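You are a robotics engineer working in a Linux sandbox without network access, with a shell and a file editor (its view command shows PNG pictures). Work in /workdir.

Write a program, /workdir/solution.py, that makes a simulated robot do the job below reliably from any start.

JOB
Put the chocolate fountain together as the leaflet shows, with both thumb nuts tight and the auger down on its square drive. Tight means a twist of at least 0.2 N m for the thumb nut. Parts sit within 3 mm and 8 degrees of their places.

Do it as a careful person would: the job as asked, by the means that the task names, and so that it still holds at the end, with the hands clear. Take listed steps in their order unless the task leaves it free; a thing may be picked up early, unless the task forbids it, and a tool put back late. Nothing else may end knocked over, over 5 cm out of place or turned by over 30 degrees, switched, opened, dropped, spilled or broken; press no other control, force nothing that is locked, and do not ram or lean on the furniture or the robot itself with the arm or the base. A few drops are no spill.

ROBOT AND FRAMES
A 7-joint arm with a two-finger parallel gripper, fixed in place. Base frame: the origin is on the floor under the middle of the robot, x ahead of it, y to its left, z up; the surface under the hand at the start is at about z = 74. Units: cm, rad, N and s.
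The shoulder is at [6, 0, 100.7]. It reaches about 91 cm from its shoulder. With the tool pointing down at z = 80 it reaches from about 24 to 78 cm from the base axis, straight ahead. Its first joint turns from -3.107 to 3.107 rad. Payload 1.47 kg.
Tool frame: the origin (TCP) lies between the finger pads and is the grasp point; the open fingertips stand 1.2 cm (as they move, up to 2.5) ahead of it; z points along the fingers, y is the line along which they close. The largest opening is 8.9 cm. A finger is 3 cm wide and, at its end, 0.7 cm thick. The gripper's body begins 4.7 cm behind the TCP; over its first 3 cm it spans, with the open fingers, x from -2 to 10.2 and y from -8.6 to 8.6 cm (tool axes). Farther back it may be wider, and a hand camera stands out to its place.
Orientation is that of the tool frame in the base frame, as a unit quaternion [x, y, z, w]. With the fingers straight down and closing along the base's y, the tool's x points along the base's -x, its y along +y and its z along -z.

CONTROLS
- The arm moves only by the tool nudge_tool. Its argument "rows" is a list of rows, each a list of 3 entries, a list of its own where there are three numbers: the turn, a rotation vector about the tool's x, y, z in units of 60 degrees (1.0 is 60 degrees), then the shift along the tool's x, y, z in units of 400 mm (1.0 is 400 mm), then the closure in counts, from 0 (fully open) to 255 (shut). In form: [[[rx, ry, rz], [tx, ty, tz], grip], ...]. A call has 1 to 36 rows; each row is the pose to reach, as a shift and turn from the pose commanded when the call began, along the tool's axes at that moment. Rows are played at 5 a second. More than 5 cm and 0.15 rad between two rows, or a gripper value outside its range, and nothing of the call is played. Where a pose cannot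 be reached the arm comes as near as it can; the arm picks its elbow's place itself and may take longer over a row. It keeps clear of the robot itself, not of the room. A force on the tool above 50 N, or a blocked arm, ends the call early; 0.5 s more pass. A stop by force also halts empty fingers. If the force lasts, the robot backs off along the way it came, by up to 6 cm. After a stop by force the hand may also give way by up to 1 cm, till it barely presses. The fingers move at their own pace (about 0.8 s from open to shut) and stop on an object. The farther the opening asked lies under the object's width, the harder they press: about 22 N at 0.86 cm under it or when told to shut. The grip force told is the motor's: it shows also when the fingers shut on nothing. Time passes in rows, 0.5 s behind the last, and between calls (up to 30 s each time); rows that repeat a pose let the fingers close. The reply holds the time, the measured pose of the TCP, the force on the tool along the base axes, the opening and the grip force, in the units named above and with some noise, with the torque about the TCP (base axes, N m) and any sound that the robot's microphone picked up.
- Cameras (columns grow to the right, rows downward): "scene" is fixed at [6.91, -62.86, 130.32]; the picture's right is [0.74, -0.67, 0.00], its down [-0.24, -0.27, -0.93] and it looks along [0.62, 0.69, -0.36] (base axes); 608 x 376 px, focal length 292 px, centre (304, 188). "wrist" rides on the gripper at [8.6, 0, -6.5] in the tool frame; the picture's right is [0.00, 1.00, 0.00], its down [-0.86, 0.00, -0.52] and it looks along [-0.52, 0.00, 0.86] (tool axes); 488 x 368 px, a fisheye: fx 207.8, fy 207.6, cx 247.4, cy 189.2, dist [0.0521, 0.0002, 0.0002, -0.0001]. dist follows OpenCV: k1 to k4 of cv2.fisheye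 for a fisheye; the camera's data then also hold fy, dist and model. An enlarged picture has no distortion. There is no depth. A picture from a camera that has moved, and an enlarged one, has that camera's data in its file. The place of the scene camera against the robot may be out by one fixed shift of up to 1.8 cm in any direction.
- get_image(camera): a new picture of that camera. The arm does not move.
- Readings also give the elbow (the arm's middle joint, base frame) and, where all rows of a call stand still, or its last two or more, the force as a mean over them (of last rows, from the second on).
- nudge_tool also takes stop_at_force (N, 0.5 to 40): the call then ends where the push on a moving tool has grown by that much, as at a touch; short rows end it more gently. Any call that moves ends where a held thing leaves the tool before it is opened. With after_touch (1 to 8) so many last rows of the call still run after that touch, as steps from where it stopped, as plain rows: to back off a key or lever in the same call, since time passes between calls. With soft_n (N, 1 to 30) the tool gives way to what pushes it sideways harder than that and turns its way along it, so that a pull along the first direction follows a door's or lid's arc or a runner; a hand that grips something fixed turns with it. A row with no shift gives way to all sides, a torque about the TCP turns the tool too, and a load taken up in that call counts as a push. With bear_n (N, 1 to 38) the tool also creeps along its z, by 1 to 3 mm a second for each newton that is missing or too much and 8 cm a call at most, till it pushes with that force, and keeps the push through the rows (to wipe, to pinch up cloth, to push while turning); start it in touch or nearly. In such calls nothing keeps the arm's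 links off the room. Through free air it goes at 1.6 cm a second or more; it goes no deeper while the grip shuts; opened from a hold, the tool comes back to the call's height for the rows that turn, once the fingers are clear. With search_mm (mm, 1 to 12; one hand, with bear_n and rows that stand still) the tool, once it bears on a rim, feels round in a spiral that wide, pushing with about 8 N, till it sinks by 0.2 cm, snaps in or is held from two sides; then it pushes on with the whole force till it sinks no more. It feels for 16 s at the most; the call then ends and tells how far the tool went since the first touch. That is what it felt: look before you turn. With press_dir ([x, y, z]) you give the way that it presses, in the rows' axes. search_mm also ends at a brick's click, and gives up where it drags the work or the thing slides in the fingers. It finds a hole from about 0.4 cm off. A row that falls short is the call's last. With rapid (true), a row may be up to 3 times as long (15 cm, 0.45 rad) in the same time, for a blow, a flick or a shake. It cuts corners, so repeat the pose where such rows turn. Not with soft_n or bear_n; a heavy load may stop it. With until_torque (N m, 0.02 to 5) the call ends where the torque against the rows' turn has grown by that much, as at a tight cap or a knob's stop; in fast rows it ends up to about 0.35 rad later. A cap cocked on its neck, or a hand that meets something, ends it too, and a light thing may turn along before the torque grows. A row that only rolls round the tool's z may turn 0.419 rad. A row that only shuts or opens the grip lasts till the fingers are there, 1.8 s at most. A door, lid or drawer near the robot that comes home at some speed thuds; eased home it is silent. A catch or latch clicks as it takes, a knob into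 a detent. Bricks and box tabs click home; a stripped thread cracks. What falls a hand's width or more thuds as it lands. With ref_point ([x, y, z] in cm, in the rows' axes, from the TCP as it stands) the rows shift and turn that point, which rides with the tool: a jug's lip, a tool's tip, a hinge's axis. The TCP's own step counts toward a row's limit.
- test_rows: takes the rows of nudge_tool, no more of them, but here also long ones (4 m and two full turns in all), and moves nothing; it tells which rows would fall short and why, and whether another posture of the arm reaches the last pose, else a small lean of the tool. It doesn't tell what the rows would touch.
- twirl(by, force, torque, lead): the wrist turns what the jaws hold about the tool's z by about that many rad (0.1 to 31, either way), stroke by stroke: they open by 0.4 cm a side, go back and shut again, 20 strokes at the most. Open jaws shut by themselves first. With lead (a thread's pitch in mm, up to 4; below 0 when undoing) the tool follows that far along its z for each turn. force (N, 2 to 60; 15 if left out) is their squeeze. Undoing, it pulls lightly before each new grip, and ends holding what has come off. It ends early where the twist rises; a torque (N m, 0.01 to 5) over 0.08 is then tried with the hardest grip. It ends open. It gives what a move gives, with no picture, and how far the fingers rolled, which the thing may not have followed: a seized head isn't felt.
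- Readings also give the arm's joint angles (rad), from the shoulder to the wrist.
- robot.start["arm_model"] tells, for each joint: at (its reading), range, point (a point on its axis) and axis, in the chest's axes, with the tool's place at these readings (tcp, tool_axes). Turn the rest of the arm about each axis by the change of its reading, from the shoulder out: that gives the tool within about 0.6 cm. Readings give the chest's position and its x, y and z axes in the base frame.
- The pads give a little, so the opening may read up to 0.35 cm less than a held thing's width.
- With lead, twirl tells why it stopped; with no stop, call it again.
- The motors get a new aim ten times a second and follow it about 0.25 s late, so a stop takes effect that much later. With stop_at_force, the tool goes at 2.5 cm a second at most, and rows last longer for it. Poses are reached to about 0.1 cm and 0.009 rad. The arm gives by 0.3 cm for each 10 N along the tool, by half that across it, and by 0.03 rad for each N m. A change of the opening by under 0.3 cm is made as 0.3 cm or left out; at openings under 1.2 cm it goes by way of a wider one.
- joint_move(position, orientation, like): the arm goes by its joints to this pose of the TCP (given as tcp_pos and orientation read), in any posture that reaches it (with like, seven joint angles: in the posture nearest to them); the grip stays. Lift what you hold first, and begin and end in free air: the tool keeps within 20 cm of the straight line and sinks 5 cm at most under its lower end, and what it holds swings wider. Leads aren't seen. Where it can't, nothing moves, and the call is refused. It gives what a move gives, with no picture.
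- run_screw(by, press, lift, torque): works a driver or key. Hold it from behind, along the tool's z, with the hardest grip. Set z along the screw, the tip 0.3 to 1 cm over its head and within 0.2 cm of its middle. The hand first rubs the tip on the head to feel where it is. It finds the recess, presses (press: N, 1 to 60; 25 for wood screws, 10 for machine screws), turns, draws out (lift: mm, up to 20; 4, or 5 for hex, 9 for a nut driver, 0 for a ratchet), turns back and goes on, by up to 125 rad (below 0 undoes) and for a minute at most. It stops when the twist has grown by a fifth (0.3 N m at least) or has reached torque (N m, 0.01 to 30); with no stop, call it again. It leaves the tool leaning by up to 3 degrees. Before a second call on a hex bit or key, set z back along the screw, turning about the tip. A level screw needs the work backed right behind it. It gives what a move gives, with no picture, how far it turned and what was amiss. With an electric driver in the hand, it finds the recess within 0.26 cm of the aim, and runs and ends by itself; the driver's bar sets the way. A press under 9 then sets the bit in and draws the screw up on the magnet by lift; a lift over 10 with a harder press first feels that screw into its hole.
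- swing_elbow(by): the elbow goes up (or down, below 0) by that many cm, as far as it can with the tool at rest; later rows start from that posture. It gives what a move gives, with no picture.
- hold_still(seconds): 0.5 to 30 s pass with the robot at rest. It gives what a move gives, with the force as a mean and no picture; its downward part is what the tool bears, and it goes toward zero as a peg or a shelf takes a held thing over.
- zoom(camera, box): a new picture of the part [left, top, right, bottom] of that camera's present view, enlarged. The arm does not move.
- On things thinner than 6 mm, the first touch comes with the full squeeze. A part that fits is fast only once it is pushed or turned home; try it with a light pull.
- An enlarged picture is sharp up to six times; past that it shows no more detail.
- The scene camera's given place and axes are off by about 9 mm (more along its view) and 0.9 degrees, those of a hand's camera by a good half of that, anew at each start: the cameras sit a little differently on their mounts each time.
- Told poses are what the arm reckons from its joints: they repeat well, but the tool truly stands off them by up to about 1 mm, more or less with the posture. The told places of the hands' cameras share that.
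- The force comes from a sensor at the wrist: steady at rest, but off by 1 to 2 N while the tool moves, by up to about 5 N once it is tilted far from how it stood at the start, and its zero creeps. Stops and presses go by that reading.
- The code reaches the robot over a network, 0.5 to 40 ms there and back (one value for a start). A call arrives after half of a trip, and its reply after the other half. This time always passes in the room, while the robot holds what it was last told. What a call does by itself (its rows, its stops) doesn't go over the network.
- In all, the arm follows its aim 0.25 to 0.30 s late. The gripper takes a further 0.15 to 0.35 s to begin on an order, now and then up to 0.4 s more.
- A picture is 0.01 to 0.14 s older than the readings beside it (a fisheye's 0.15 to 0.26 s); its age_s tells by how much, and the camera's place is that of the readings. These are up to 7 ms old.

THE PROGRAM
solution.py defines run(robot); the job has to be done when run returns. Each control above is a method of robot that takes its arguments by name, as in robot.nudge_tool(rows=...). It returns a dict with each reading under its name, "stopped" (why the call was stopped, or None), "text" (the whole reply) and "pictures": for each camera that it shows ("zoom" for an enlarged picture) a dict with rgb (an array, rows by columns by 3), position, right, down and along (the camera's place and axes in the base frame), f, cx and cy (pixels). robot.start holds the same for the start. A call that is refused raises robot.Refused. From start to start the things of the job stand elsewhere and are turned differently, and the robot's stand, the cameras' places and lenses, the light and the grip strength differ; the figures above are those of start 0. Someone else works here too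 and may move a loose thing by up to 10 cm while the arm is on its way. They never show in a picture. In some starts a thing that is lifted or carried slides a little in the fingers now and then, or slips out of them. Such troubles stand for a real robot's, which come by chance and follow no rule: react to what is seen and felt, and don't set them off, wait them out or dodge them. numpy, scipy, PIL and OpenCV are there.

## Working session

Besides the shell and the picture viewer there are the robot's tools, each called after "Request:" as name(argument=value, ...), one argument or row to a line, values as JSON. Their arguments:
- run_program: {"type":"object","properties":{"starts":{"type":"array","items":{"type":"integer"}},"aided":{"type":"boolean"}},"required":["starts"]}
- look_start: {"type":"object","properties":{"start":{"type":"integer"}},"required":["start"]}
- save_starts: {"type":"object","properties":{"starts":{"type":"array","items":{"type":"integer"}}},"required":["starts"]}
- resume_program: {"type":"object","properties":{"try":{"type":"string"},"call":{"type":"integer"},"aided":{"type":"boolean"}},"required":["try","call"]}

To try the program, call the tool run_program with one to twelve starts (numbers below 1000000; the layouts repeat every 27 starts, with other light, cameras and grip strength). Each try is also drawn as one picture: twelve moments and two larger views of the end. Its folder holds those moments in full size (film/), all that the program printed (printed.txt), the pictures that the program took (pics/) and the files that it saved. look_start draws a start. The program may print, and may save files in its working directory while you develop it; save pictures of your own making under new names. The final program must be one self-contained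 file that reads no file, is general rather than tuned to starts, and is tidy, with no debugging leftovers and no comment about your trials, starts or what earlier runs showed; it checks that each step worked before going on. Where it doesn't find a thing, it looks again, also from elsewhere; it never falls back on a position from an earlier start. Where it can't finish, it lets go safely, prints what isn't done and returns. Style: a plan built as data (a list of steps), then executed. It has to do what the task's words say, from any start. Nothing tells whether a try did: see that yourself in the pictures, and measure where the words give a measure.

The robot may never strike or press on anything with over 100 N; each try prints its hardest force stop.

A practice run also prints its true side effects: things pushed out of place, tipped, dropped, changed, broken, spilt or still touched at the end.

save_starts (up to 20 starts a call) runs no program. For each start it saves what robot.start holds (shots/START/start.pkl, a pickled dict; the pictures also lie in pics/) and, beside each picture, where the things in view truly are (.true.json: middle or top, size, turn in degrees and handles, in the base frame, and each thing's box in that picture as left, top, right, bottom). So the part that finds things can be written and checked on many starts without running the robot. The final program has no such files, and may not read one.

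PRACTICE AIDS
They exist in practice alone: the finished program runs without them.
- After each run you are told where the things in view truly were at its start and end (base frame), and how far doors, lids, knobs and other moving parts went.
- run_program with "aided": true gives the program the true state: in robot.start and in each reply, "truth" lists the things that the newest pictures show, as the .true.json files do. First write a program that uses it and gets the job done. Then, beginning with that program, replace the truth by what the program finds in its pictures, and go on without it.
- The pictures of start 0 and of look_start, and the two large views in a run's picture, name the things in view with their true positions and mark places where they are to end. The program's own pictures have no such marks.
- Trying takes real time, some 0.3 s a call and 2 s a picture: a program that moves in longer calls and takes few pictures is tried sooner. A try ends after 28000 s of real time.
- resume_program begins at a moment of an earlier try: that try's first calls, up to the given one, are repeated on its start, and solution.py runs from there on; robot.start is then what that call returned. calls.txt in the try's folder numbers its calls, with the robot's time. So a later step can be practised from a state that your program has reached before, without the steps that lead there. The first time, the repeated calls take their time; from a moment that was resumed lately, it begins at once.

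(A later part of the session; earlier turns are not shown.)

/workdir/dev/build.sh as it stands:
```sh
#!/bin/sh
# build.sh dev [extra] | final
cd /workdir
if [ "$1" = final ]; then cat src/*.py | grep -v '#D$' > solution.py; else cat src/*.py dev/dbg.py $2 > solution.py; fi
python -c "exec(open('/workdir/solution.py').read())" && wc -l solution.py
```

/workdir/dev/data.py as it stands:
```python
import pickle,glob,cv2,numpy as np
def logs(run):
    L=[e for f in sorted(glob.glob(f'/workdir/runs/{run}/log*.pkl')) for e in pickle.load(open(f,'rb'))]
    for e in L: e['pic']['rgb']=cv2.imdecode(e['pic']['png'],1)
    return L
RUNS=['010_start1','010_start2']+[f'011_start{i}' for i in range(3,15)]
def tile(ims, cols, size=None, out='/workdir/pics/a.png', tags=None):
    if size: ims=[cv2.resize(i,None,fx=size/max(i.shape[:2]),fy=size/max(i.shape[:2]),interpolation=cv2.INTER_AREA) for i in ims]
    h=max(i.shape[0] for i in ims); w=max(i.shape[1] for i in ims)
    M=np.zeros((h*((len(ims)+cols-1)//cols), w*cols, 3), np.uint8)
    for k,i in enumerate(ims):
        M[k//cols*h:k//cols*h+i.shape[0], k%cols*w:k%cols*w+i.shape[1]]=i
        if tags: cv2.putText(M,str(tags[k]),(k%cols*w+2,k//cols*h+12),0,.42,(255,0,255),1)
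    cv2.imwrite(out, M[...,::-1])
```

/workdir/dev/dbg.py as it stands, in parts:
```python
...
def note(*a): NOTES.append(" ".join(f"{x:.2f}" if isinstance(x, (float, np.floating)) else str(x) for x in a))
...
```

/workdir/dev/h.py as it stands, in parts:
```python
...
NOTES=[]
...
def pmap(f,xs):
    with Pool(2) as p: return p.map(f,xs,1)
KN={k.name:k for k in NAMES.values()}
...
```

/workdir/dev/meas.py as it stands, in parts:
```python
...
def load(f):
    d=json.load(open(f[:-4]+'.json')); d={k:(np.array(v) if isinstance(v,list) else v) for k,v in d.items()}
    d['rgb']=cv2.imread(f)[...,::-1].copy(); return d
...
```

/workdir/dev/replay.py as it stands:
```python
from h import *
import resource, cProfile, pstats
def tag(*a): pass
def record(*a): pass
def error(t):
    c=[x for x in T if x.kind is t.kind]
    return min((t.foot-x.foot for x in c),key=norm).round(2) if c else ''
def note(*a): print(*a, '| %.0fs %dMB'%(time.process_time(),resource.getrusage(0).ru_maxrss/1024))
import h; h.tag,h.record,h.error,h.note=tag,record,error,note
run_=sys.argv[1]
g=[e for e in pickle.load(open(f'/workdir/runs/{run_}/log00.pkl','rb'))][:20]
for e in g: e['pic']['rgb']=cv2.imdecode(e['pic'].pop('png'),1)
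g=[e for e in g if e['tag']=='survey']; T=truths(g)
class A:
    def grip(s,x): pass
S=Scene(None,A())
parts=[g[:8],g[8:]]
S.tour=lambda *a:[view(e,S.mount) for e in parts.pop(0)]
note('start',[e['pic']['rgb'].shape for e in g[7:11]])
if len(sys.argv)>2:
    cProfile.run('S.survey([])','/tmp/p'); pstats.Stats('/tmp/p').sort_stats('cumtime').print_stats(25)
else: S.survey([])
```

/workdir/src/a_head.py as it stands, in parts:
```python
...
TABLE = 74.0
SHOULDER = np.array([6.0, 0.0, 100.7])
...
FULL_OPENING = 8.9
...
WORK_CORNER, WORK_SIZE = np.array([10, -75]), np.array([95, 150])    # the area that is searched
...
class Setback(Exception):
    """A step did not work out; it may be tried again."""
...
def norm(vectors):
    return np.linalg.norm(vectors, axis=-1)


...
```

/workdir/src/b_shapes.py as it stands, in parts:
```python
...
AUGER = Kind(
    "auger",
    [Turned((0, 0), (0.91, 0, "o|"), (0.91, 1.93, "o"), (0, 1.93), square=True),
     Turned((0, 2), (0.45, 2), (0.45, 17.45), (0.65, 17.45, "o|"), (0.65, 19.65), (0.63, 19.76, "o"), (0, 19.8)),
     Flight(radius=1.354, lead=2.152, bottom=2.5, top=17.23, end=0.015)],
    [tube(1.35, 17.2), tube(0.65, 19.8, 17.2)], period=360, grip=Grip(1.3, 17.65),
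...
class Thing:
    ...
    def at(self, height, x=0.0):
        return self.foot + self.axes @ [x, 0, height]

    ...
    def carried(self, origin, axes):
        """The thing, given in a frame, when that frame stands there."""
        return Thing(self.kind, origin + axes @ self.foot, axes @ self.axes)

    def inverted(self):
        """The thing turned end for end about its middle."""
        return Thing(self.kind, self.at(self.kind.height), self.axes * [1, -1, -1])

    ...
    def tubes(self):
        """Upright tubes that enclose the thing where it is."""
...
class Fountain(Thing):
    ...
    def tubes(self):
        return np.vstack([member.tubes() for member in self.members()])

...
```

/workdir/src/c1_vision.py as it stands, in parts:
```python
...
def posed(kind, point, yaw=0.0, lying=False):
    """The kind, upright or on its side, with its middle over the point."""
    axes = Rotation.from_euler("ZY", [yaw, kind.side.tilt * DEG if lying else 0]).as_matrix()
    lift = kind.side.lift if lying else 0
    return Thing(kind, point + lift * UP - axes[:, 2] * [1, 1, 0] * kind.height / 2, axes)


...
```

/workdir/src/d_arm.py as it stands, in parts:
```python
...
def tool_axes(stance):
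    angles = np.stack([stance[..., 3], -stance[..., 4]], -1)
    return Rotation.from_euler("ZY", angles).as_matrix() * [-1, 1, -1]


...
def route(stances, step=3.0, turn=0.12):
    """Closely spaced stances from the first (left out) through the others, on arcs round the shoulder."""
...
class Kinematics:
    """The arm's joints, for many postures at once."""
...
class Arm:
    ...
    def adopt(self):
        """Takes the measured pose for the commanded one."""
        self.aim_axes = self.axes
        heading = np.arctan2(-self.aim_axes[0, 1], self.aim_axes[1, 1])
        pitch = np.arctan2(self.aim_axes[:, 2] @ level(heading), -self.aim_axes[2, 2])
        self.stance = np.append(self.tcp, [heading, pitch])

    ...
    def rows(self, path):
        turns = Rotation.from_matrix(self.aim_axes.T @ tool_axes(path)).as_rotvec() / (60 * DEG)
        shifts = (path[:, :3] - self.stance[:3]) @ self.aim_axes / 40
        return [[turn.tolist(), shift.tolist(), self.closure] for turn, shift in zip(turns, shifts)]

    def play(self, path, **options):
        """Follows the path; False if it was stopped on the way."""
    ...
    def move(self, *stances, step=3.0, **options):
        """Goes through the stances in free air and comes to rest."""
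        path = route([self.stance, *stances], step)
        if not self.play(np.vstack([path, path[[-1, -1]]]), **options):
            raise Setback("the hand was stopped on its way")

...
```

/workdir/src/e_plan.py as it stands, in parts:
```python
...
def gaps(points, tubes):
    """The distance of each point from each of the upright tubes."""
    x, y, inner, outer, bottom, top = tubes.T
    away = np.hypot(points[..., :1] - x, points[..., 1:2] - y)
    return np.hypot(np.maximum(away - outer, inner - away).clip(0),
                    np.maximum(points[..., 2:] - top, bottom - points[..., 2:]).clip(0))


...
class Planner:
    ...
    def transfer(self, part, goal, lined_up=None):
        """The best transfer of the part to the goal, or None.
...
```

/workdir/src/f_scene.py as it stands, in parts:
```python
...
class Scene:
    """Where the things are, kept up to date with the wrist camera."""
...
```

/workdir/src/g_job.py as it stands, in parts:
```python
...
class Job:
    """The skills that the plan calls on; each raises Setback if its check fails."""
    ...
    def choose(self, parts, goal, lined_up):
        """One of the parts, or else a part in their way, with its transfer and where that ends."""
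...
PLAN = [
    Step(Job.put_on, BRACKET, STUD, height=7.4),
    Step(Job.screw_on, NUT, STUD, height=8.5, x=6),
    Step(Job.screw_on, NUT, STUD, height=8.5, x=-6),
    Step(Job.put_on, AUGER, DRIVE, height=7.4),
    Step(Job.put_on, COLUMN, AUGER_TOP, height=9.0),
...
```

```bash
cd /workdir; cat dev/h.py dev/drp.py; ls runs | tail -22; dev/build.sh dev; python -m pyflakes solution.py 2>&1 | head
```

```text
import os; os.environ['OMP_NUM_THREADS']=os.environ['OPENBLAS_NUM_THREADS']='1'
from data import *
import time,sys
for f in sorted(glob.glob('/workdir/src/*.py')): exec(compile(open(f).read(),f,'exec'))
NOTES=[]
def note(*a): NOTES.append(a)
np.set_printoptions(precision=3, suppress=True, linewidth=220)
NAMES={'fountain base':BASE,'column bracket':BRACKET,'thumb nut':NUT,'white auger':AUGER,'steel column':COLUMN,'large tier':LARGE_TIER,'medium tier':MEDIUM_TIER,'small tier':SMALL_TIER,'black spacer':SPACER,'steel crown':CROWN,'silver trophy':TROPHY,'auger holder':HOLDER,'fountain leaflet':LEAFLET}
def view(e,mount=np.zeros(6)): return View(e['pic'],np.array(e['tcp']),Rotation.from_quat(e['quat']).as_matrix(),e['w']).correct(mount)
def tthing(t):
    k=NAMES[t['name']]; yaw=t['yaw']*DEG; f=np.array(t['centre'][:2]+[t['foot_top_z'][0]])
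    if k is LEAFLET: yaw+=np.pi/2; f=f-9.65*level(yaw)
    x=Thing(k,f,rotation(yaw*UP)); x.ttilt=t['tilt']; return x
def truths(E):
    T=[]
    for e in E:
        for t in e['truth']:
            if t['name'] in NAMES:
                x=tthing(t)
                if not any(y.kind is x.kind and norm(y.foot-x.foot)<1 for y in T): T.append(x)
    return T
def overlay(v,things,others=(),scale=1,gamma=1):
    im=cv2.resize((255*(v.picture['rgb']/255.)**gamma).astype(np.uint8),None,fx=scale,fy=scale,interpolation=cv2.INTER_CUBIC)
    for t in things:
        for p in (v.project(v.trace(t,others)[0])+.5)*scale-.5: cv2.circle(im,(int(round(p[0])),int(round(p[1]))),1,(255,0,0),-1)
    return im
from multiprocessing import Pool
def pmap(f,xs):
    with Pool(2) as p: return p.map(f,xs,1)
KN={k.name:k for k in NAMES.values()}
def groups(run,prefix=''):
    """consecutive log entries with one tag"""
    G=[]
    for e in logs(run):
        if G and G[-1][0]['n']==e['n']: G[-1].append(e)
        else: G.append([e])
    return [g for g in G if g[0]['tag'].startswith(prefix)]
def state(g):
    e=g[0]; V=[view(x,g[-1]['mount']) for x in g]
    F=Fountain(BASE,e['known'][0][1].copy(),e['known'][0][2],[Thing(KN[n],f,a) for n,f,a in e['fitted']]); L=[Thing(KN[n],f.copy(),a) for n,f,a in e['known'][1:]]
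    p=e['hold'] and Thing(KN[e['hold'][0]],*e['hold'][1:]).carried(V[0].tcp,V[0].tool)
    return V,F,L,p
import sys,re,glob
for d in sorted(glob.glob(f'/workdir/runs/{sys.argv[1]}_*')):
    try: L=open(d+'/notes.txt').read().split('\n')
    except OSError: continue
    for i,l in enumerate(L):
        if l.startswith('DROP') or 'left the tool' in l or ('SETBACK' in l and 'not seen between' in l):
            ex=[];f=''
            for m in L[i+1:]:
                if m.startswith('examined'): ex.append(m)
                if m.startswith('found'): f=m;break
            if 'left the tool' in l: l='NAT '+L[i+1].split('it slip')[0][8:]+l[l.rindex('['):]
            print(d.split('start')[1],l,'->',len(ex),ex[-1][9:ex[-1].index(']')+1] if ex else '',f[6:])
016_start19
016_start2
016_start4
016_start5
016_start7
017_start0
017_start1
017_start13
017_start15
017_start2
017_start4
017_start5
017_start7
018_start0
018_start1
018_start16
018_start17
018_start18
018_start19
018_start4
018_start5
018_start7
1804 solution.py
python3.13: No module named pyflakes
```

```bash
cd /workdir/dev; cat > mc.py <<'EOF'
from h import *
import h
R17=['017_start%d'%i for i in (0,1,2,4,5,7,13,15)]+['012_start%d'%i for i in (3,10,12)]+['018_start%d'%i for i in (16,17,18,19)]
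def scene(r,n):
    e=pickle.load(open(f'/workdir/runs/{r}/log00.pkl','rb'))[21]
    S=Scene(None,type('A',(),{'kinematics':KIN})); S.fountain.foot,S.fountain.axes=e['known'][0][1:]
    S.loose=[Thing(KN[k],f,a) for k,f,a in e['known'][1:]]
    hull = cv2.convexHull(np.float32([thing.foot[:2] for thing in S.things]))
    grid = np.argwhere(np.ones([*WORK_SIZE // 3, 1])) * 3 + [*WORK_CORNER, TABLE]
    S.spots = grid[[cv2.pointPolygonTest(hull, (x, y), True) > 1 for x, y, _ in grid]]
    for s in PLAN[:n+1]:
        p=next(t for t in S.loose if t.kind is s.kind); S.loose.remove(p)
    S.fountain.fitted=[posed(s.kind,np.array([s.x,0,s.height])) for s in PLAN[:n]]
    return S,p
KIN=Kinematics(pickle.load(open(glob.glob('/workdir/shots/*/start.pkl')[0],'rb')))
def one(a):
    n,i,where=a; rs=np.random.RandomState(i+100*n); S,p0=scene(R17[i%len(R17)],n); s=PLAN[n]; k=s.kind; F=S.fountain
    p=p0; tilt=0
    for _ in range(3000 if where!='own' else 0):
        tilt=rs.choice([0,90,90,180 if k.side.by_foot else 90])
        if k is AUGER: tilt=90
        if 'tier' in k.name and tilt==90: tilt=180
        if where=='table':
            u=rs.rand(); c=np.append((p0.foot*u+F.foot*(1-u))[:2]+rs.randn(2)*8,TABLE)
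            if c[0]<F.foot[0]-19: continue
        else: c=F.at(7.4)+np.append(rs.uniform(-8,8,2),0)
        p=posed(k,c,rs.uniform(0,6.3),tilt==90); p=p.inverted() if tilt==180 else p; t=p.tubes(); o=np.vstack([x.tubes() for x in S.things])
        if where=='bowl':
            o=o[(o[:,5]>TABLE+7.6)]
            if norm((c-F.foot)[:2])>8.6-k.radius*.8: continue
        if (gaps(np.c_[t[:,:2],(t[:,4]+t[:,5])/2],o)>t[:,3:4]*.95).all(): break
    else:
        if where!='own': return None
    S.loose.append(p); J=Job.__new__(Job); J.scene=S; t0=time.time(); hops=''
    goal=Thing(k,F.at(s.height,s.x),F.axes); h.NOTES.clear()
    try:
        q,tr,end=J.choose([p],goal,TABLE+s.guide.tip+s.guide.gap); hops='o' if q is not p else 'g' if end is goal else 'l' if end.aslant else 'u'
    except Setback: hops='X'
    return k.name,int(tilt),hops,time.time()-t0,i,round(float(norm((p.middle-F.foot)[:2]))),round(float(norm((p.middle-SHOULDER)[:2]))),list(h.NOTES[-1:])
if __name__=='__main__':
    for n in eval(sys.argv[2]):
        O=[o for o in pmap(one,[(n,i,sys.argv[1]) for i in range(int(sys.argv[3]))]) if o]
        if O: print(n,O[0][0],dict(sorted(Counter(f'{o[1]}{o[2]}' for o in O).items())),'tmax %.0f'%max(o[3] for o in O),[(o[1],)+o[4:7] for o in O if o[2]=='X'],flush=True)
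        if len(sys.argv)>4:
            for o in O[:int(sys.argv[4])]: print('   ',*[x for a in o[7] for x in a[2:]])
EOF
time python mc.py own "range(11)" 15 2
```

```text
0 bracket {'0g': 15} tmax 1 []
    fit 4.0 1.6 [ 57. -15.  78.  45.   0.] [48. 12. 85. 48.  0.] 0.0 [(0, 4), (0, 14), (26, 14)]
    fit 7.4 1.6 [ 54.  -8.  78. 214.   0.] [ 59.  13.  85. 187.   0.] 0.0 [(0, 3), (0, 13), (21, 13)]
1 thumb nut {'0g': 15} tmax 1 []
    fit 9.1 1.6 [ 35.  24.  77. 316.   0.] [ 49.  19.  86. 251.   0.] 0.0 [(0, 4), (0, 14), (15, 14)]
    fit 8.4 1.6 [ 52.  32.  77. 258.   0.] [ 60.  18.  86. 262.   0.] 0.0 [(5, 4), (0, 14), (11, 14)]
2 thumb nut {'0g': 15} tmax 1 []
    fit 7.8 1.6 [ 46.  48.  77. 272.   0.] [ 47.   4.  86. 266.   0.] 0.0 [(14, 6), (0, 15), (22, 15)]
    fit 8.4 1.6 [ 54.  44.  77. 266.   0.] [ 58.   7.  86. 273.   0.] 0.0 [(15, 4), (0, 15), (22, 15)]
3 auger {'0g': 15} tmax 1 []
    fit 1.6 1.6 [66. -9. 95. 74. 25.] [ 47.  11. 102.  59.  25.] 0.0 [(10, 6), (0, 14), (17, 14)]
    fit 1.7 1.6 [62. -9. 95. 63. 25.] [ 58.  12. 102.  48.  25.] 0.0 [(9, 6), (0, 14), (16, 14)]
4 column {'0g': 15} tmax 1 []
    fit 4.8 1.6 [68.  6. 90. 64. 30.] [47. 11. 99. 59. 30.] 0.0 [(12, 4), (0, 31), (17, 31)]
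    fit 3.5 1.6 [ 70. -21.  90.  61.  30.] [59. 12. 99. 58. 30.] 0.0 [(25, 7), (0, 31), (17, 31)]
5 large tier {'0g': 15} tmax 1 []
    fit 8.6 1.6 [ 69.  32.  78. 268.  45.] [ 48.  13.  91. 267.  45.] 0.0 [(3, 14), (7, 34), (20, 34), (0, 34)]
    fit 7.2 1.6 [ 70.  35.  78. 275.  45.] [ 59.  14.  91. 276.  45.] 0.0 [(17, 7), (0, 34), (22, 34)]
6 spacer {'0g': 15} tmax 1 []
    fit 8.3 1.6 [ 38. -17.  77.  67.  45.] [47. 10. 93. 70. 45.] 0.0 [(16, 6), (0, 34), (16, 34)]
    fit 8.7 1.6 [ 45.  -9.  77. 129.  45.] [59. 12. 93. 78. 45.] 0.0 [(8, 4), (0, 34), (17, 34)]
7 medium tier {'0g': 15} tmax 1 []
    fit 5.5 1.6 [ 52.  37.  78. 263.  45.] [ 48.  13.  96. 267.  45.] 0.0 [(6, 4), (0, 34), (20, 34)]
    fit 5.5 1.6 [ 38.  20.  78. 300.  45.] [ 58.  14.  96. 296.  45.] 0.0 [(0, 4), (0, 34), (21, 34)]
8 spacer {'0g': 15} tmax 1 []
    fit 8.2 1.6 [ 43. -11.  77.  41.  45.] [47. 11. 97. 49. 45.] 0.0 [(3, 4), (0, 34), (17, 34)]
    fit 7.0 1.6 [36. -6. 77. 66. 45.] [59. 12. 97. 68. 45.] 0.0 [(10, 4), (0, 34), (17, 34)]
9 small tier {'0g': 15} tmax 1 []
    fit 5.1 1.6 [ 45. -29.  78.  59.  45.] [ 47.  11. 100.  59.  45.] 0.0 [(15, 4), (0, 34), (18, 34)]
    fit 4.9 1.6 [ 43. -32.  78.  62.  45.] [ 58.  12. 100.  58.  45.] 0.0 [(28, 4), (0, 34), (19, 34)]
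10 crown {'0g': 15} tmax 1 []
    fit 3.4 1.6 [ 62.  44.  78. 276.  45.] [ 48.  13. 103. 277.  45.] 0.0 [(15, 4), (0, 34), (17, 34)]
    fit 3.4 1.6 [ 62.  44.  78. 276.  45.] [ 59.  14. 103. 276.  45.] 0.0 [(16, 4), (0, 34), (18, 34)]
real	1m5.343s
user	1m57.688s
sys	0m4.421s
```

```bash
cd /workdir/dev; time python mc.py table "(0,1,3,4,5,6,9,10)" 24; python replay.py 018_start16 2>&1 | tail -16
```

```text
0 bracket {'0g': 6, '180l': 2, '180o': 4, '90X': 1, '90o': 7, '90u': 4} tmax 10 [(90, 6, 32, 54)]
1 thumb nut {'0g': 5, '180l': 7, '90l': 8, '90u': 4} tmax 18 []
3 auger {'90X': 1, '90g': 1, '90l': 13, '90o': 7, '90u': 2} tmax 31 [(90, 22, 10, 57)]
4 column {'0g': 13, '90g': 1, '90l': 5, '90o': 3, '90u': 2} tmax 45 []
5 large tier {'0g': 9, '180l': 12, '180o': 3} tmax 24 []
6 spacer {'0g': 4, '90g': 5, '90l': 13, '90u': 2} tmax 26 []
9 small tier {'0g': 7, '0o': 1, '180l': 16} tmax 22 []
10 crown {'0g': 6, '180l': 4, '90X': 1, '90g': 7, '90l': 5, '90u': 1} tmax 20 [(90, 2, 12, 71)]
start [(368, 488, 3), (368, 488, 3), (488, 488, 3), (368, 488, 3)] | 0s 98MB
stock large tier 0.727856067235567 [-0.13  0.09 -0.14] | 26s 206MB
stock medium tier 0.786269115314756 [-0.18  0.01 -0.12] | 26s 206MB
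stock small tier 0.6940674026722776 [-0.08  0.16  0.14] | 27s 206MB
stock bracket 0.5949398893433293 [-0.14  0.18  0.08] | 32s 206MB
stock auger holder 0.6627992954569806 [-0.23  0.13 -0.05] | 33s 206MB
stock auger 0.45795708787298006 [-0.09  0.04 -0.11] | 41s 206MB
stock column 0.761768253599352 [-0.07  0.08 -0.05] | 42s 206MB
stock trophy 0.7284977887053984 [-0.11  0.15  0.09] | 43s 206MB
stock crown 0.6599851291867788 [-0.14 -0.1  -0.12] | 44s 206MB
stock spacer 0.8404263905227105 [-0.17  0.12  0.18] | 44s 206MB
stock spacer 0.8240755291895264 [-0.18  0.09  0.04] | 45s 206MB
stock thumb nut 0.758526376402928 [-0.3  -0.07 -0.02] | 46s 206MB
stock thumb nut 0.7677984746125267 [-0.24 -0.07  0.03] | 46s 206MB
SURVEY [ 0.049  1.045 -1.796  0.323  1.246 -0.41 ] 14 base [-0.13  0.07  0.03] | 57s 206MB
real	8m12.345s
user	14m48.005s
sys	0m12.127s
```

```bash
cd /workdir/dev; grep -h SURVEY ../runs/018_start16/notes.txt | head -1; for r in 017 018; do for f in ../runs/${r}_*/notes.txt; do grep -m1 SURVEY $f | cut -c1-55; done; done
cat > drops.py <<'EOF'
# practice only: lets parts fall on purpose, to exercise the recovery
DROPPED = set()
_carry = Job.carry
def carry(job):
    arm, kind, n = job.arm, job.hold.kind, len(job.scene.fountain.fitted)
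    rs = np.random.RandomState(int(arm.robot.start['tcp_pos'][0] * 1000) + n + 50)
    if n in DROPPED or rs.rand() > .4: return _carry(job)
    DROPPED.add(n)
    arm.move(job.transfer.way[-2], step=.75)
    path = route([arm.stance, *job.transfer.crossing], 2.5)
    i = max(1, int(len(path) * rs.uniform(.1, 1))); j = max(1, i - 6)
    arm.play(path[:j])
    part = np.vstack([path[j:i + 2], path[[min(i + 1, len(path) - 1)] * 4]]); rows = arm.rows(part)
    for r in rows[max(0, i - j - 3):]: r[2] = arm.closure = int(255 * (1 - (job.transfer.width + .8) / FULL_OPENING))
    arm.reply = arm.robot.nudge_tool(rows=rows); arm.adopt()
    note("DROP", kind.name, job.hold.carried(path[i - 1, :3], tool_axes(path[i - 1])).foot - job.scene.fountain.foot)
    job.exit = []; job.transfer = None
    raise Setback("practice drop")
Job.carry = carry
EOF
cd ..; dev/build.sh dev dev/drops.py; grep -h "left the tool" runs/*/notes.txt | cut -c1-200 | head -20
```

```text
SURVEY [ 0.05  1.04 -1.8   0.32  1.25 -0.41] 14 base [-0.13  0.07  0.03] y-0.3 t0
SURVEY [-0.59  0.3  -0.38 -0.09  0.28  0.18] 14 base [-
SURVEY [ 0.13 -0.23  0.23 -0.23 -0.24 -0.8 ] 14 base [ 
SURVEY [ 0.48  0.4  -0.78  0.42 -0.5  -0.06] 14 base [-
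SURVEY [-0.1  -0.11  0.17  1.29 -0.24 -0.1 ] 14 base [-
SURVEY [ 0.44  0.19  1.11  0.19  0.03 -0.13] 14 base [-
SURVEY [-0.1   0.06 -0.73 -0.09 -0.26 -0.17] 14 base [0
SURVEY [-0.06  0.09 -0.48  0.28 -0.21  0.25] 14 base [-
SURVEY [ 0.44  0.85 -0.5  -0.26  0.74  0.11] 14 base [-
SURVEY [-0.59  0.29 -0.39 -0.12  0.28  0.18] 14 base [-
SURVEY [ 0.13 -0.25  0.25 -0.27 -0.21 -0.79] 14 base [ 
SURVEY [ 0.05  1.04 -1.8   0.32  1.25 -0.41] 14 base [-
SURVEY [ 0.19 -0.25 -0.25 -0.43 -0.17  1.02] 14 base [-
SURVEY [-0.06  0.05 -0.39 -0.57  0.59  0.39] 14 base [-
SURVEY [-0.33 -0.14 -0.54 -0.11  1.08  0.76] 14 base [0
SURVEY [-0.07  0.09 -0.72 -0.02 -0.31 -0.15] 14 base [0
SURVEY [-0.05  0.12 -0.5   0.38 -0.27  0.28] 14 base [-
SURVEY [ 0.44  0.85 -0.45 -0.24  0.77  0.17] 14 base [-
1823 solution.py
STOP stopped in row 6: the held thing left the tool; the commanded pose is now the measured one [-0.02 -0.06  0.04] [0.3, -0.5, 0.3] [ 28.19  56.84 101.83]
STOP stopped in row 6: the held thing left the tool; the commanded pose is now the measured one [ 1.28 -7.56 -0.06] [-0.1, -0.8, 0.8] [ 64.44   4.88 115.5 ]
STOP stopped in row 3: the held thing left the tool; the commanded pose is now the measured one [0.03 0.05 0.02] [-2.0, -0.4, 0.4] [ 50.53 -20.08  77.23]
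STOP stopped in row 4: the held thing left the tool; the commanded pose is now the measured one [0.01 0.01 0.01] [-2.0, -0.3, 0.1] [ 50.93 -20.93  77.23]
STOP stopped in row 6: the held thing left the tool; the commanded pose is now the measured one [-0.02 -0.04  0.05] [-2.9, 0.0, 1.3] [ 51.57 -21.72  77.31]
STOP stopped in row 6: the held thing left the tool; the commanded pose is now the measured one [-0.03 -0.04 -0.  ] [0.1, -0.9, 0.6] [ 44.7   38.01 101.87]
STOP stopped in row 4: the held thing left the tool; the commanded pose is now the measured one [-0.03  0.    0.02] [0.2, -0.2, 0.8] [46.26 28.85 84.4 ]
STOP stopped in row 5: the held thing left the tool; the commanded pose is now the measured one [  4.48   6.54 -22.18] [0.2, -0.2, 1.3] [61.99 39.07 90.49]
STOP stopped in row 5: the held thing left the tool; the commanded pose is now the measured one [ 0.01 -0.    0.03] [-0.1, -0.5, 0.7] [ 64.37 -20.32  91.81]
```

```bash
cd /workdir; dev/build.sh dev
```

```text
1804 solution.py
```

Request:
run_program(
  starts=[1,6,8,9,11,12,14,16],
  aided=true,
)

```text
start 1: the program ran to its end; ended at 1519 s after 481 calls; force stops 0; side effects: none; picture: runs/019_start1/film.png
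truly, at the start (base frame, cm): fountain base middle [63.4, 13.1, 78.9], turned 96.0 degrees; column bracket middle [59.7, -7.9, 75.8], turned -82.0 degrees; white auger middle [67.8, -9.3, 84.5], turned -85.0 degrees; steel column middle [71.4, -24.7, 82.5], turned -152.0 degrees; large tier middle [63.7, 39.1, 75.4], turned -88.0 degrees; black spacer middle [50.0, -5.7, 74.9], turned -132.0 degrees; medium tier middle [42.3, 12.5, 75.4], turned 59.0 degrees; black spacer middle [42.6, -3.1, 74.9], turned 94.0 degrees; small tier middle [43.2, -22.1, 75.4], turned -40.0 degrees; steel crown middle [51.1, 42.7, 75.5], turned -96.0 degrees; thumb nut middle [44.6, 38.0, 75.0], turned -98.0 degrees; thumb nut middle [50.2, 27.6, 75.0], turned 10.0 degrees
truly, at the end (base frame, cm): fountain base middle [63.4, 13.0, 78.9], turned 95.0 degrees; column bracket middle [63.4, 13.1, 83.2], turned -84.0 degrees; white auger middle [63.4, 13.0, 91.3], turned -85.0 degrees; steel column middle [63.4, 13.0, 91.5], turned -123.0 degrees; large tier middle [63.4, 13.0, 88.0], turned -107.0 degrees; medium tier middle [63.5, 13.0, 92.6], turned 50.0 degrees; small tier middle [63.5, 13.0, 97.2], turned -1.0 degrees; steel crown middle [63.5, 13.0, 100.3], turned -126.0 degrees; thumb nut middle [64.0, 7.0, 82.9], turned -167.0 degrees; thumb nut middle [62.8, 19.0, 82.9], turned -25.0 degrees; fountain leaflet middle [92.5, 16.3, 87.3], turned -84.0 degrees
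The fountain is assembled.

start 6: the program ran to its end; ended at 1612 s after 543 calls; force stops 0; side effects: none; picture: runs/019_start6/film.png
truly, at the start (base frame, cm): fountain base middle [64.2, 12.2, 78.9], turned 91.0 degrees; column bracket middle [60.7, -10.6, 75.8], turned -102.0 degrees; white auger middle [71.4, -9.8, 84.5], turned -104.0 degrees; steel column middle [73.8, -19.9, 82.5], turned -139.0 degrees; large tier middle [62.8, 38.1, 75.4], turned -57.0 degrees; black spacer middle [43.4, 20.1, 74.9], turned 101.0 degrees; medium tier middle [42.3, 33.1, 75.4], turned 18.0 degrees; black spacer middle [45.6, 3.4, 74.9], turned -117.0 degrees; small tier middle [44.4, -14.0, 75.4], turned -135.0 degrees; steel crown middle [45.8, 46.6, 75.5], turned -40.0 degrees; thumb nut middle [46.4, 12.5, 75.0], turned 141.0 degrees; thumb nut middle [41.3, 13.0, 75.0], turned 93.0 degrees
truly, at the end (base frame, cm): fountain base middle [64.2, 12.2, 78.9], turned 91.0 degrees; column bracket middle [64.2, 12.2, 83.2], turned -90.0 degrees; white auger middle [64.2, 12.2, 91.3], turned -89.0 degrees; steel column middle [64.3, 12.3, 91.5], turned -120.0 degrees; large tier middle [64.3, 12.3, 88.0], turned -72.0 degrees; medium tier middle [64.2, 12.3, 92.6], turned -5.0 degrees; small tier middle [64.3, 12.3, 97.2], turned -109.0 degrees; steel crown middle [64.3, 12.3, 100.3], turned -80.0 degrees; thumb nut middle [64.3, 6.2, 82.9], turned 67.0 degrees; thumb nut middle [64.1, 18.2, 82.9], turned 80.0 degrees; fountain leaflet middle [94.6, 14.6, 87.3], turned -80.0 degrees
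medium tier: the fingers did not close on it
The fountain is assembled.

start 8: the program ran to its end; ended at 1636 s after 874 calls; force stops 0; side effects: none; picture: runs/019_start8/film.png
truly, at the start (base frame, cm): fountain base middle [49.8, 18.4, 78.9], turned -84.0 degrees; column bracket middle [51.8, -5.2, 75.8], turned -84.0 degrees; white auger middle [64.9, -2.9, 84.5], turned -80.0 degrees; steel column middle [71.1, 4.9, 82.5], turned 5.0 degrees; large tier middle [56.0, 40.2, 75.4], turned -83.0 degrees; black spacer middle [40.2, -1.9, 74.9], turned -104.0 degrees; medium tier middle [40.2, 38.4, 75.4], turned 178.0 degrees; black spacer middle [68.1, 14.0, 74.9], turned 83.0 degrees; small tier middle [40.2, -13.0, 75.4], turned 50.0 degrees; steel crown middle [40.8, 50.2, 75.5], turned -103.0 degrees; thumb nut middle [29.4, 43.7, 75.0], turned -101.0 degrees; thumb nut middle [64.3, 21.1, 75.0], turned -36.0 degrees; auger holder middle [64.9, -2.9, 75.5], turned -80.0 degrees
truly, at the end (base frame, cm): fountain base middle [49.8, 18.4, 78.9], turned -84.0 degrees; column bracket middle [49.9, 18.4, 83.2], turned -84.0 degrees; white auger middle [64.9, -2.9, 84.5], turned -80.0 degrees; steel column middle [71.1, 4.9, 82.5], turned 5.0 degrees; black spacer middle [40.2, -1.9, 74.9], turned -104.0 degrees; black spacer middle [68.1, 14.0, 74.9], turned 83.0 degrees; small tier middle [40.2, -13.0, 75.4], turned 50.0 degrees; steel crown middle [40.8, 50.2, 75.5], turned -103.0 degrees; thumb nut middle [49.2, 24.3, 82.9], turned -164.0 degrees; thumb nut middle [59.7, 18.7, 75.0], turned -36.0 degrees; silver trophy middle [51.3, -21.2, 78.4], turned -84.0 degrees; green t-shirt middle [55.7, -47.0, 76.6], its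 own corners (two of the hem, then the upper outer ends) [[57.5, -47.6, 74.1], [53.5, -42.1, 74.1], [51.0, -38.7, 74.5], [63.0, -53.6, 74.1]], the middle of its top edge [54.5, -35.6, 74.1], 24% lying open
thumb nut: the fingers did not close on it
thumb nut: it is nowhere to be seen
thumb nut: it is nowhere to be seen
thumb nut: it is nowhere to be seen
thumb nut: it is nowhere to be seen
thumb nut: it is nowhere to be seen
thumb nut: it is nowhere to be seen
thumb nut: it is nowhere to be seen
thumb nut: it is nowhere to be seen
Not fitted: thumb nut, auger, column, large tier, spacer, medium tier, spacer, small tier, crown

start 9: the program ran to its end; ended at 1481 s after 476 calls; force stops 0; side effects: none; picture: runs/019_start9/film.png
truly, at the start (base frame, cm): fountain base middle [61.6, 8.2, 78.9], turned 91.0 degrees; column bracket middle [73.4, -23.8, 75.8], turned 55.0 degrees; white auger middle [70.5, -9.0, 84.5], turned -110.0 degrees; steel column middle [51.9, -18.7, 82.5], turned -175.0 degrees; large tier middle [69.5, 30.6, 75.4], turned -17.0 degrees; black spacer middle [42.0, -6.2, 74.9], turned -116.0 degrees; medium tier middle [48.6, 27.8, 75.4], turned -102.0 degrees; black spacer middle [41.2, 3.0, 74.9], turned -62.0 degrees; small tier middle [37.4, -27.2, 75.4], turned -13.0 degrees; steel crown middle [47.3, 39.5, 75.5], turned -82.0 degrees; thumb nut middle [40.0, 41.1, 75.0], turned 134.0 degrees; thumb nut middle [56.5, 40.8, 75.0], turned 48.0 degrees; silver trophy middle [51.0, -30.3, 78.4], turned -89.0 degrees
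truly, at the end (base frame, cm): fountain base middle [61.6, 8.2, 78.9], turned 91.0 degrees; column bracket middle [61.7, 8.2, 83.2], turned 91.0 degrees; white auger middle [61.5, 8.2, 91.3], turned -89.0 degrees; steel column middle [61.7, 8.2, 91.5], turned -145.0 degrees; large tier middle [61.7, 8.2, 88.0], turned -36.0 degrees; black spacer middle [61.7, 8.2, 94.9], turned -96.0 degrees; medium tier middle [61.7, 8.2, 92.6], turned -122.0 degrees; small tier middle [61.7, 8.2, 97.2], turned 38.0 degrees; steel crown middle [61.7, 8.2, 100.3], turned -111.0 degrees; thumb nut middle [61.5, 14.2, 82.9], turned 43.0 degrees; thumb nut middle [61.7, 2.2, 82.9], turned -11.0 degrees; fountain leaflet middle [90.3, 12.4, 87.3], turned -89.0 degrees; auger holder middle [70.5, -9.0, 75.5], turned -110.0 degrees
The fountain is assembled.

start 11: the program ran to its end; ended at 3697 s after 1311 calls; force stops 0; side effects: none; picture: runs/019_start11/film.png
truly, at the start (base frame, cm): fountain base middle [53.4, 13.2, 78.9], turned -89.0 degrees; column bracket middle [61.6, -16.7, 75.8], turned -78.0 degrees; white auger middle [74.4, -3.5, 84.5], turned -95.0 degrees; steel column middle [73.5, -21.9, 82.5], turned 3.0 degrees; large tier middle [62.2, 35.8, 75.4], turned -93.0 degrees; black spacer middle [70.2, 7.5, 74.9], turned -86.0 degrees; medium tier middle [44.8, 38.1, 75.4], turned 16.0 degrees; black spacer middle [51.0, -8.6, 74.9], turned -83.0 degrees; small tier middle [43.9, -18.4, 75.4], turned 18.0 degrees; steel crown middle [57.7, 48.1, 75.5], turned -179.0 degrees; thumb nut middle [42.5, 50.9, 75.0], turned -116.0 degrees; thumb nut middle [47.0, 28.2, 75.0], turned -1.0 degrees
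truly, at the end (base frame, cm): fountain base middle [53.4, 13.2, 78.9], turned -89.0 degrees; column bracket middle [53.4, 13.2, 83.2], turned -88.0 degrees; white auger middle [53.3, 13.1, 91.3], turned -89.0 degrees; steel column middle [53.4, 13.2, 91.5], turned 33.0 degrees; large tier middle [62.3, 35.9, 75.4], turned -93.0 degrees; black spacer middle [61.0, -3.5, 74.9], turned -111.0 degrees; medium tier middle [46.2, 48.0, 75.4], turned 42.0 degrees; black spacer middle [51.0, -8.6, 74.9], turned -83.0 degrees; small tier middle [43.9, -18.4, 75.4], turned 18.0 degrees; steel crown middle [64.0, -15.3, 75.5], turned 163.0 degrees; thumb nut middle [53.2, 19.2, 82.9], turned -168.0 degrees; thumb nut middle [53.5, 7.2, 82.9], turned -43.0 degrees; auger holder middle [74.4, -3.5, 75.5], turned -95.0 degrees; silver trophy middle [55.0, -25.6, 78.4], turned -86.0 degrees
large tier: it slipped out of the fingers
large tier: the fingers did not close on it
large tier: it could not be brought to its seat
large tier: it could not be brought to its seat
large tier: it could not be brought to its seat
large tier: it slipped out of the fingers
large tier: it could not be brought to its seat
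large tier: it slipped out of the fingers
Not fitted: large tier, spacer, medium tier, spacer, small tier, crown

start 12: the program ran to its end; ended at 3806 s after 1797 calls; force stops 0; side effects: none; picture: runs/019_start12/film.png
truly, at the start (base frame, cm): fountain base middle [37.6, 22.6, 78.9], turned -84.0 degrees; column bracket middle [51.2, -10.3, 75.8], turned 53.0 degrees; white auger middle [55.3, 5.2, 84.5], turned -110.0 degrees; steel column middle [65.2, 4.1, 82.5], turned 46.0 degrees; large tier middle [52.0, 47.8, 75.4], turned -95.0 degrees; black spacer middle [53.9, 24.2, 74.9], turned -66.0 degrees; medium tier middle [23.7, 44.5, 75.4], turned -28.0 degrees; black spacer middle [43.7, 5.7, 74.9], turned 66.0 degrees; small tier middle [23.6, -3.4, 75.4], turned 159.0 degrees; steel crown middle [36.9, 56.5, 75.5], turned -160.0 degrees; thumb nut middle [37.9, 49.7, 75.0], turned 129.0 degrees; thumb nut middle [28.2, 56.9, 75.0], turned -73.0 degrees; auger holder middle [55.3, 5.2, 75.5], turned -110.0 degrees; silver trophy middle [37.9, -16.4, 78.4], turned -86.0 degrees
truly, at the end (base frame, cm): fountain base middle [37.5, 22.6, 78.9], turned -85.0 degrees; column bracket middle [37.6, 22.6, 83.2], turned 95.0 degrees; white auger middle [37.5, 22.6, 91.3], turned -85.0 degrees; steel column middle [37.6, 22.5, 91.5], turned 77.0 degrees; large tier middle [37.6, 22.5, 88.0], turned -127.0 degrees; medium tier middle [37.6, 22.6, 92.6], turned -58.0 degrees; black spacer middle [24.0, 44.3, 76.2], turned 89.0 degrees; small tier middle [23.6, -3.4, 75.4], turned 159.0 degrees; steel crown middle [36.9, 56.5, 75.5], turned -160.0 degrees; thumb nut middle [38.1, 16.6, 82.9], turned 40.0 degrees; thumb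 nut middle [37.0, 28.6, 82.9], turned -169.0 degrees; silver trophy middle [37.9, -16.4, 78.4], turned -86.0 degrees; green t-shirt middle [41.5, -42.3, 76.6], its own corners (two of the hem, then the upper outer ends) [[43.3, -43.0, 74.1], [39.5, -37.4, 74.1], [37.1, -34.0, 74.5], [48.6, -49.1, 74.1]], the middle of its top edge [40.6, -30.9, 74.1], 24% lying open
thumb nut: the fingers did not close on it
thumb nut: it is not where it was thought to be
thumb nut: it is not where it was thought to be
thumb nut: it is nowhere to be seen
thumb nut: it is nowhere to be seen
thumb nut: it is nowhere to be seen
spacer: the fingers did not close on it
spacer: there is no way to take it
spacer: there is no way to take it
spacer: there is no way to take it
spacer: there is no way to take it
spacer: there is no way to take it
spacer: there is no way to take it
spacer: there is no way to take it
Not fitted: spacer, small tier, crown

start 14: the program ran to its end; ended at 1612 s after 542 calls; force stops 0; side effects: none; picture: runs/019_start14/film.png
truly, at the start (base frame, cm): fountain base middle [49.2, 9.9, 78.9], turned -88.0 degrees; column bracket middle [51.2, -13.1, 75.8], turned -101.0 degrees; white auger middle [69.4, -0.7, 84.5], turned -98.0 degrees; steel column middle [61.6, -22.1, 82.5], turned -150.0 degrees; large tier middle [57.6, 30.5, 75.4], turned -88.0 degrees; black spacer middle [62.2, -14.2, 74.9], turned 130.0 degrees; medium tier middle [38.7, 30.0, 75.4], turned -75.0 degrees; black spacer middle [33.5, 4.5, 74.9], turned 109.0 degrees; small tier middle [39.0, -13.7, 75.4], turned 59.0 degrees; steel crown middle [59.0, 44.1, 75.5], turned 169.0 degrees; thumb nut middle [40.1, 42.7, 75.0], turned -89.0 degrees; thumb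 nut middle [52.4, 41.8, 75.0], turned 30.0 degrees; auger holder middle [69.4, -0.7, 75.5], turned -98.0 degrees
truly, at the end (base frame, cm): fountain base middle [49.2, 9.9, 78.9], turned -89.0 degrees; white auger middle [49.2, 9.8, 91.3], turned -88.0 degrees; steel column middle [49.3, 9.8, 91.5], turned -121.0 degrees; large tier middle [49.2, 9.8, 88.0], turned -107.0 degrees; medium tier middle [49.3, 9.8, 92.6], turned -105.0 degrees; small tier middle [49.3, 9.8, 97.2], turned 89.0 degrees; steel crown middle [49.3, 9.8, 100.3], turned 140.0 degrees; thumb nut middle [49.1, 15.9, 82.9], turned -18.0 degrees; auger holder middle [69.4, -0.7, 75.5], turned -98.0 degrees
thumb nut: the fingers did not close on it
The fountain is assembled.

start 16: the program ran to its end; ended at 1504 s after 484 calls; force stops 0; side effects: none; picture: runs/019_start16/film.png
truly, at the start (base frame, cm): fountain base middle [59.2, 6.9, 78.9], turned -2.0 degrees; column bracket middle [64.5, -20.5, 75.8], turned -104.0 degrees; white auger middle [76.7, -9.4, 84.5], turned -82.0 degrees; steel column middle [73.1, -21.9, 82.5], turned -96.0 degrees; large tier middle [68.8, 26.8, 75.4], turned -94.0 degrees; black spacer middle [50.0, -9.5, 74.9], turned -104.0 degrees; medium tier middle [50.8, 28.9, 75.4], turned -88.0 degrees; black spacer middle [43.0, 2.1, 74.9], turned -1.0 degrees; small tier middle [50.2, -22.5, 75.4], turned 24.0 degrees; steel crown middle [61.5, 40.9, 75.5], turned 112.0 degrees; thumb nut middle [47.1, 43.0, 75.0], turned 61.0 degrees; thumb nut middle [71.7, 38.8, 75.0], turned -130.0 degrees
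truly, at the end (base frame, cm): fountain base middle [59.2, 6.9, 78.9], turned -3.0 degrees; column bracket middle [59.2, 6.9, 83.2], turned -3.0 degrees; white auger middle [59.2, 6.9, 91.3], turned -93.0 degrees; steel column middle [59.2, 7.0, 91.5], turned -76.0 degrees; large tier middle [59.2, 7.0, 88.0], turned -108.0 degrees; black spacer middle [59.2, 7.0, 94.9], turned -84.0 degrees; medium tier middle [59.2, 7.0, 92.6], turned -108.0 degrees; small tier middle [59.2, 7.1, 97.2], turned 53.0 degrees; steel crown middle [59.3, 7.0, 100.3], turned 77.0 degrees; thumb nut middle [53.2, 7.2, 82.9], turned 0.0 degrees
The fountain is assembled.
```

```bash
cd /workdir/runs; grep -E "SETBACK|examined|found|width -|PLAN thumb|hover thumb" 019_start8/notes.txt | cut -c1-170 | head -24; echo; grep -n -E "SETBACK|examined|found|PLAN|STOP|set down|hover|done" 019_start11/notes.txt | awk '/SETBACK/{f=1} f' | cut -c1-190 | head -50
```

```text
width -0.06
PLAN thumb nut fit 14.50 1.60 [ 62.  20.  77. 180.   0.] [ 50.  29.  86. 251.   0.] 0.00 [(0, 4), (0, 15), (15, 15)]
hover thumb nut 0.63 [-0.2  -0.05 -0.1 ] y0.0 t0
width -2.50
SETBACK thumb nut the fingers did not close on it 175.60
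examined [ 46.44 -72.66  75.53] [(84, 0.37), (83, 0.36), (77, 0.27), (86, 0.27), (95, 0.27)]
examined [ 74.65 -70.22  75.66] [(31, 0.0), (12, 0.0), (140, 0.0), (134, 0.0), (92, 0.0)]
examined [ 39.46 -12.73  74.65] [(109, 0.27), (68, 0.15), (10, 0.14), (9, 0.14), (85, 0.14)]
examined [39.84 39.62 75.04] [(102, 0.24), (45, 0.23), (75, 0.21), (49, 0.21), (64, 0.21)]
found thumb nut 0.37 84 [-13.46 -93.38   0.71] y0.0 t0
PLAN thumb nut fit 7.70 1.60 [ 50.  62.  77. 258.   0.] [ 50.  29.  86. 251.   0.] 0.00 [(15, 5), (0, 14), (16, 14)]
hover thumb nut 0.74 [ 0.08 -0.05 -0.01] y0.0 t0
width -0.06
SETBACK thumb nut it is nowhere to be seen 679.10
examined [39.56 39.5  75.02] [(46, 0.22), (108, 0.22), (39, 0.21), (106, 0.2), (27, 0.2)]
examined [ 40.59 -13.45  74.78] [(96, 0.25), (98, 0.25), (85, 0.23), (38, 0.22), (20, 0.18)]
examined [59.57 18.64 75.12] [(0, 0.3), (0, 0.29), (0, 0.29), (0, 0.29), (96, 0.17)]
examined [50.43 12.38 82.91] [(99, 0.16), (75, 0.12), (82, 0.12), (107, 0.11), (0, 0.1)]
found thumb nut 0.30 0 [-0.13 -0.06  0.12] y0.0 t0
SETBACK thumb nut it is nowhere to be seen 821.90
examined [ 74.58 -71.34  75.02] [(32, 0.0), (102, 0.0), (124, 0.0), (95, 0.0), (166, 0.0)]
examined [39.48 39.11 74.68] [(77, 0.22), (73, 0.21), (28, 0.2), (17, 0.2), (27, 0.2)]
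examined [ 40.93 -13.65  74.99] [(79, 0.23), (25, 0.23), (93, 0.22), (83, 0.21), (73, 0.15)]
examined [59.57 18.65 75.12] [(0, 0.27), (0, 0.26), (0, 0.22), (13, 0.16), (97, 0.16)]

69:SETBACK large tier it slipped out of the fingers 1062.00
71:examined [62.1  36.05 75.66] [(180, 0.82), (0, 0.82), (0, 0.82), (0, 0.8), (10, 0.53)]
72:found large tier 0.82 180 [-0.2   0.15 -2.61] y-0.0 t0
74:PLAN crown stand 6.90 1.60 [ 70.  44.  78. 286.  45.] [ 59. -14.  78. 324.  45.] 0.00 [(63, 17), (0, 5), (0, 5)]
75:hover crown 0.69 [-0.14  0.12  0.19] y-0.0 t0
77:set down [-0.02 -0.01  0.07]
78:done crown 0.68 [0.06 0.15 0.21] y-0.0 t0
79:PLAN medium tier stand 1.70 1.60 [ 54.  46.  78. 274.  45.] [ 62.  51.  78. 279.  45.] 0.00 [(10, 4), (0, 5), (0, 5)]
80:hover medium tier 0.75 [-0.14  0.15  0.18] y-0.0 t0
82:set down [ 0.03  0.08 -0.03]
83:done medium tier 0.78 [-0.19  0.09  0.19] y-0.0 t0
84:PLAN medium tier stand 1.50 1.60 [ 62.  51.  79. 279.  45.] [ 62.  51.  78. 279.  45.] 0.00 [(0, 4), (0, 5), (0, 5)]
85:hover medium tier 0.75 [-0.21  0.1   0.21] y-0.0 t0
87:set down [0.01 0.07 0.18]
88:done medium tier 0.74 [-0.18  0.05  0.21] y-0.0 t0
89:PLAN medium tier stand 1.50 1.60 [ 62.  51.  79. 279.  45.] [ 62.  51.  78. 279.  45.] 0.00 [(0, 4), (0, 5), (0, 5)]
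90:hover medium tier 0.75 [-0.21  0.07  0.22] y-0.0 t0
92:set down [0.05 0.06 0.23]
93:done medium tier 0.75 [-0.15  0.05  0.21] y-0.0 t0
94:PLAN medium tier stand 1.50 1.60 [ 62.  51.  79. 279.  45.] [ 62.  51.  78. 279.  45.] 0.00 [(0, 4), (0, 5), (0, 5)]
95:hover medium tier 0.78 [-0.17  0.07  0.2 ] y-0.0 t0
97:SETBACK large tier the fingers did not close on it 1490.80
98:examined [46.19 39.03 75.5 ] [(0, 0.8), (180, 0.79), (0, 0.66), (0, 0.63), (21, 0.36)]
99:found medium tier 0.80 0 [-0.21  0.04  0.21] y-0.0 t0
101:PLAN medium tier stand 1.80 1.60 [ 56.  45.  79. 278.  45.] [ 62.  51.  78. 279.  45.] 0.00 [(9, 4), (0, 5), (0, 5)]
102:hover medium tier 0.76 [-0.11  0.13  0.21] y-0.0 t0
104:set down [0.08 0.07 0.23]
105:done medium tier 0.78 [-0.15  0.11  0.19] y-0.0 t0
106:PLAN medium tier stand 1.50 1.60 [ 62.  51.  79. 279.  45.] [ 62.  51.  78. 279.  45.] 0.00 [(0, 4), (0, 5), (0, 5)]
107:hover medium tier 0.74 [-0.16  0.13  0.2 ] y-0.0 t0
109:set down [0.   0.   0.23]
110:done medium tier 0.76 [-0.05  0.03  0.14] y-0.0 t0
111:PLAN medium tier stand 1.50 1.60 [ 62.  51.  79. 279.  45.] [ 62.  51.  78. 279.  45.] 0.00 [(0, 4), (0, 5), (0, 5)]
112:hover medium tier 0.76 [-0.12  0.09  0.2 ] y-0.0 t0
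114:set down [0.04 0.06 0.18]
115:done medium tier 0.76 [-0.13  0.07  0.19] y-0.0 t0
116:PLAN medium tier stand 1.50 1.60 [ 62.  51.  79. 279.  45.] [ 62.  51.  78. 279.  45.] 0.00 [(0, 4), (0, 5), (0, 5)]
117:hover medium tier 0.75 [-0.16  0.09  0.21] y-0.0 t0
119:set down [0.01 0.08 0.24]
120:done medium tier 0.76 [-0.1   0.06  0.21] y-0.0 t0
121:PLAN medium tier stand 1.40 1.60 [ 62.  51.  79. 279.  45.] [ 62.  51.  78. 279.  45.] 0.00 [(0, 4), (0, 5), (0, 5)]
122:hover medium tier 0.76 [-0.14  0.11  0.2 ] y-0.0 t0
124:set down [0.04 0.09 0.21]
125:done medium tier 0.75 [-0.09  0.07  0.19] y-0.0 t0
126:SETBACK large tier it could not be brought to its seat 1926.70
128:PLAN medium tier stand 1.40 1.60 [ 62.  51.  78. 279.  45.] [ 62.  51.  78. 279.  45.] 0.00 [(0, 4), (0, 5), (0, 5)]
129:hover medium tier 0.76 [-0.14  0.09  0.21] y-0.0 t0
131:set down [0.03 0.04 0.03]
132:done medium tier 0.76 [-0.11  0.06  0.17] y-0.0 t0
133:PLAN medium tier stand 1.50 1.60 [ 62.  51.  79. 279.  45.] [ 62.  51.  78. 279.  45.] 0.00 [(0, 4), (0, 5), (0, 5)]
```

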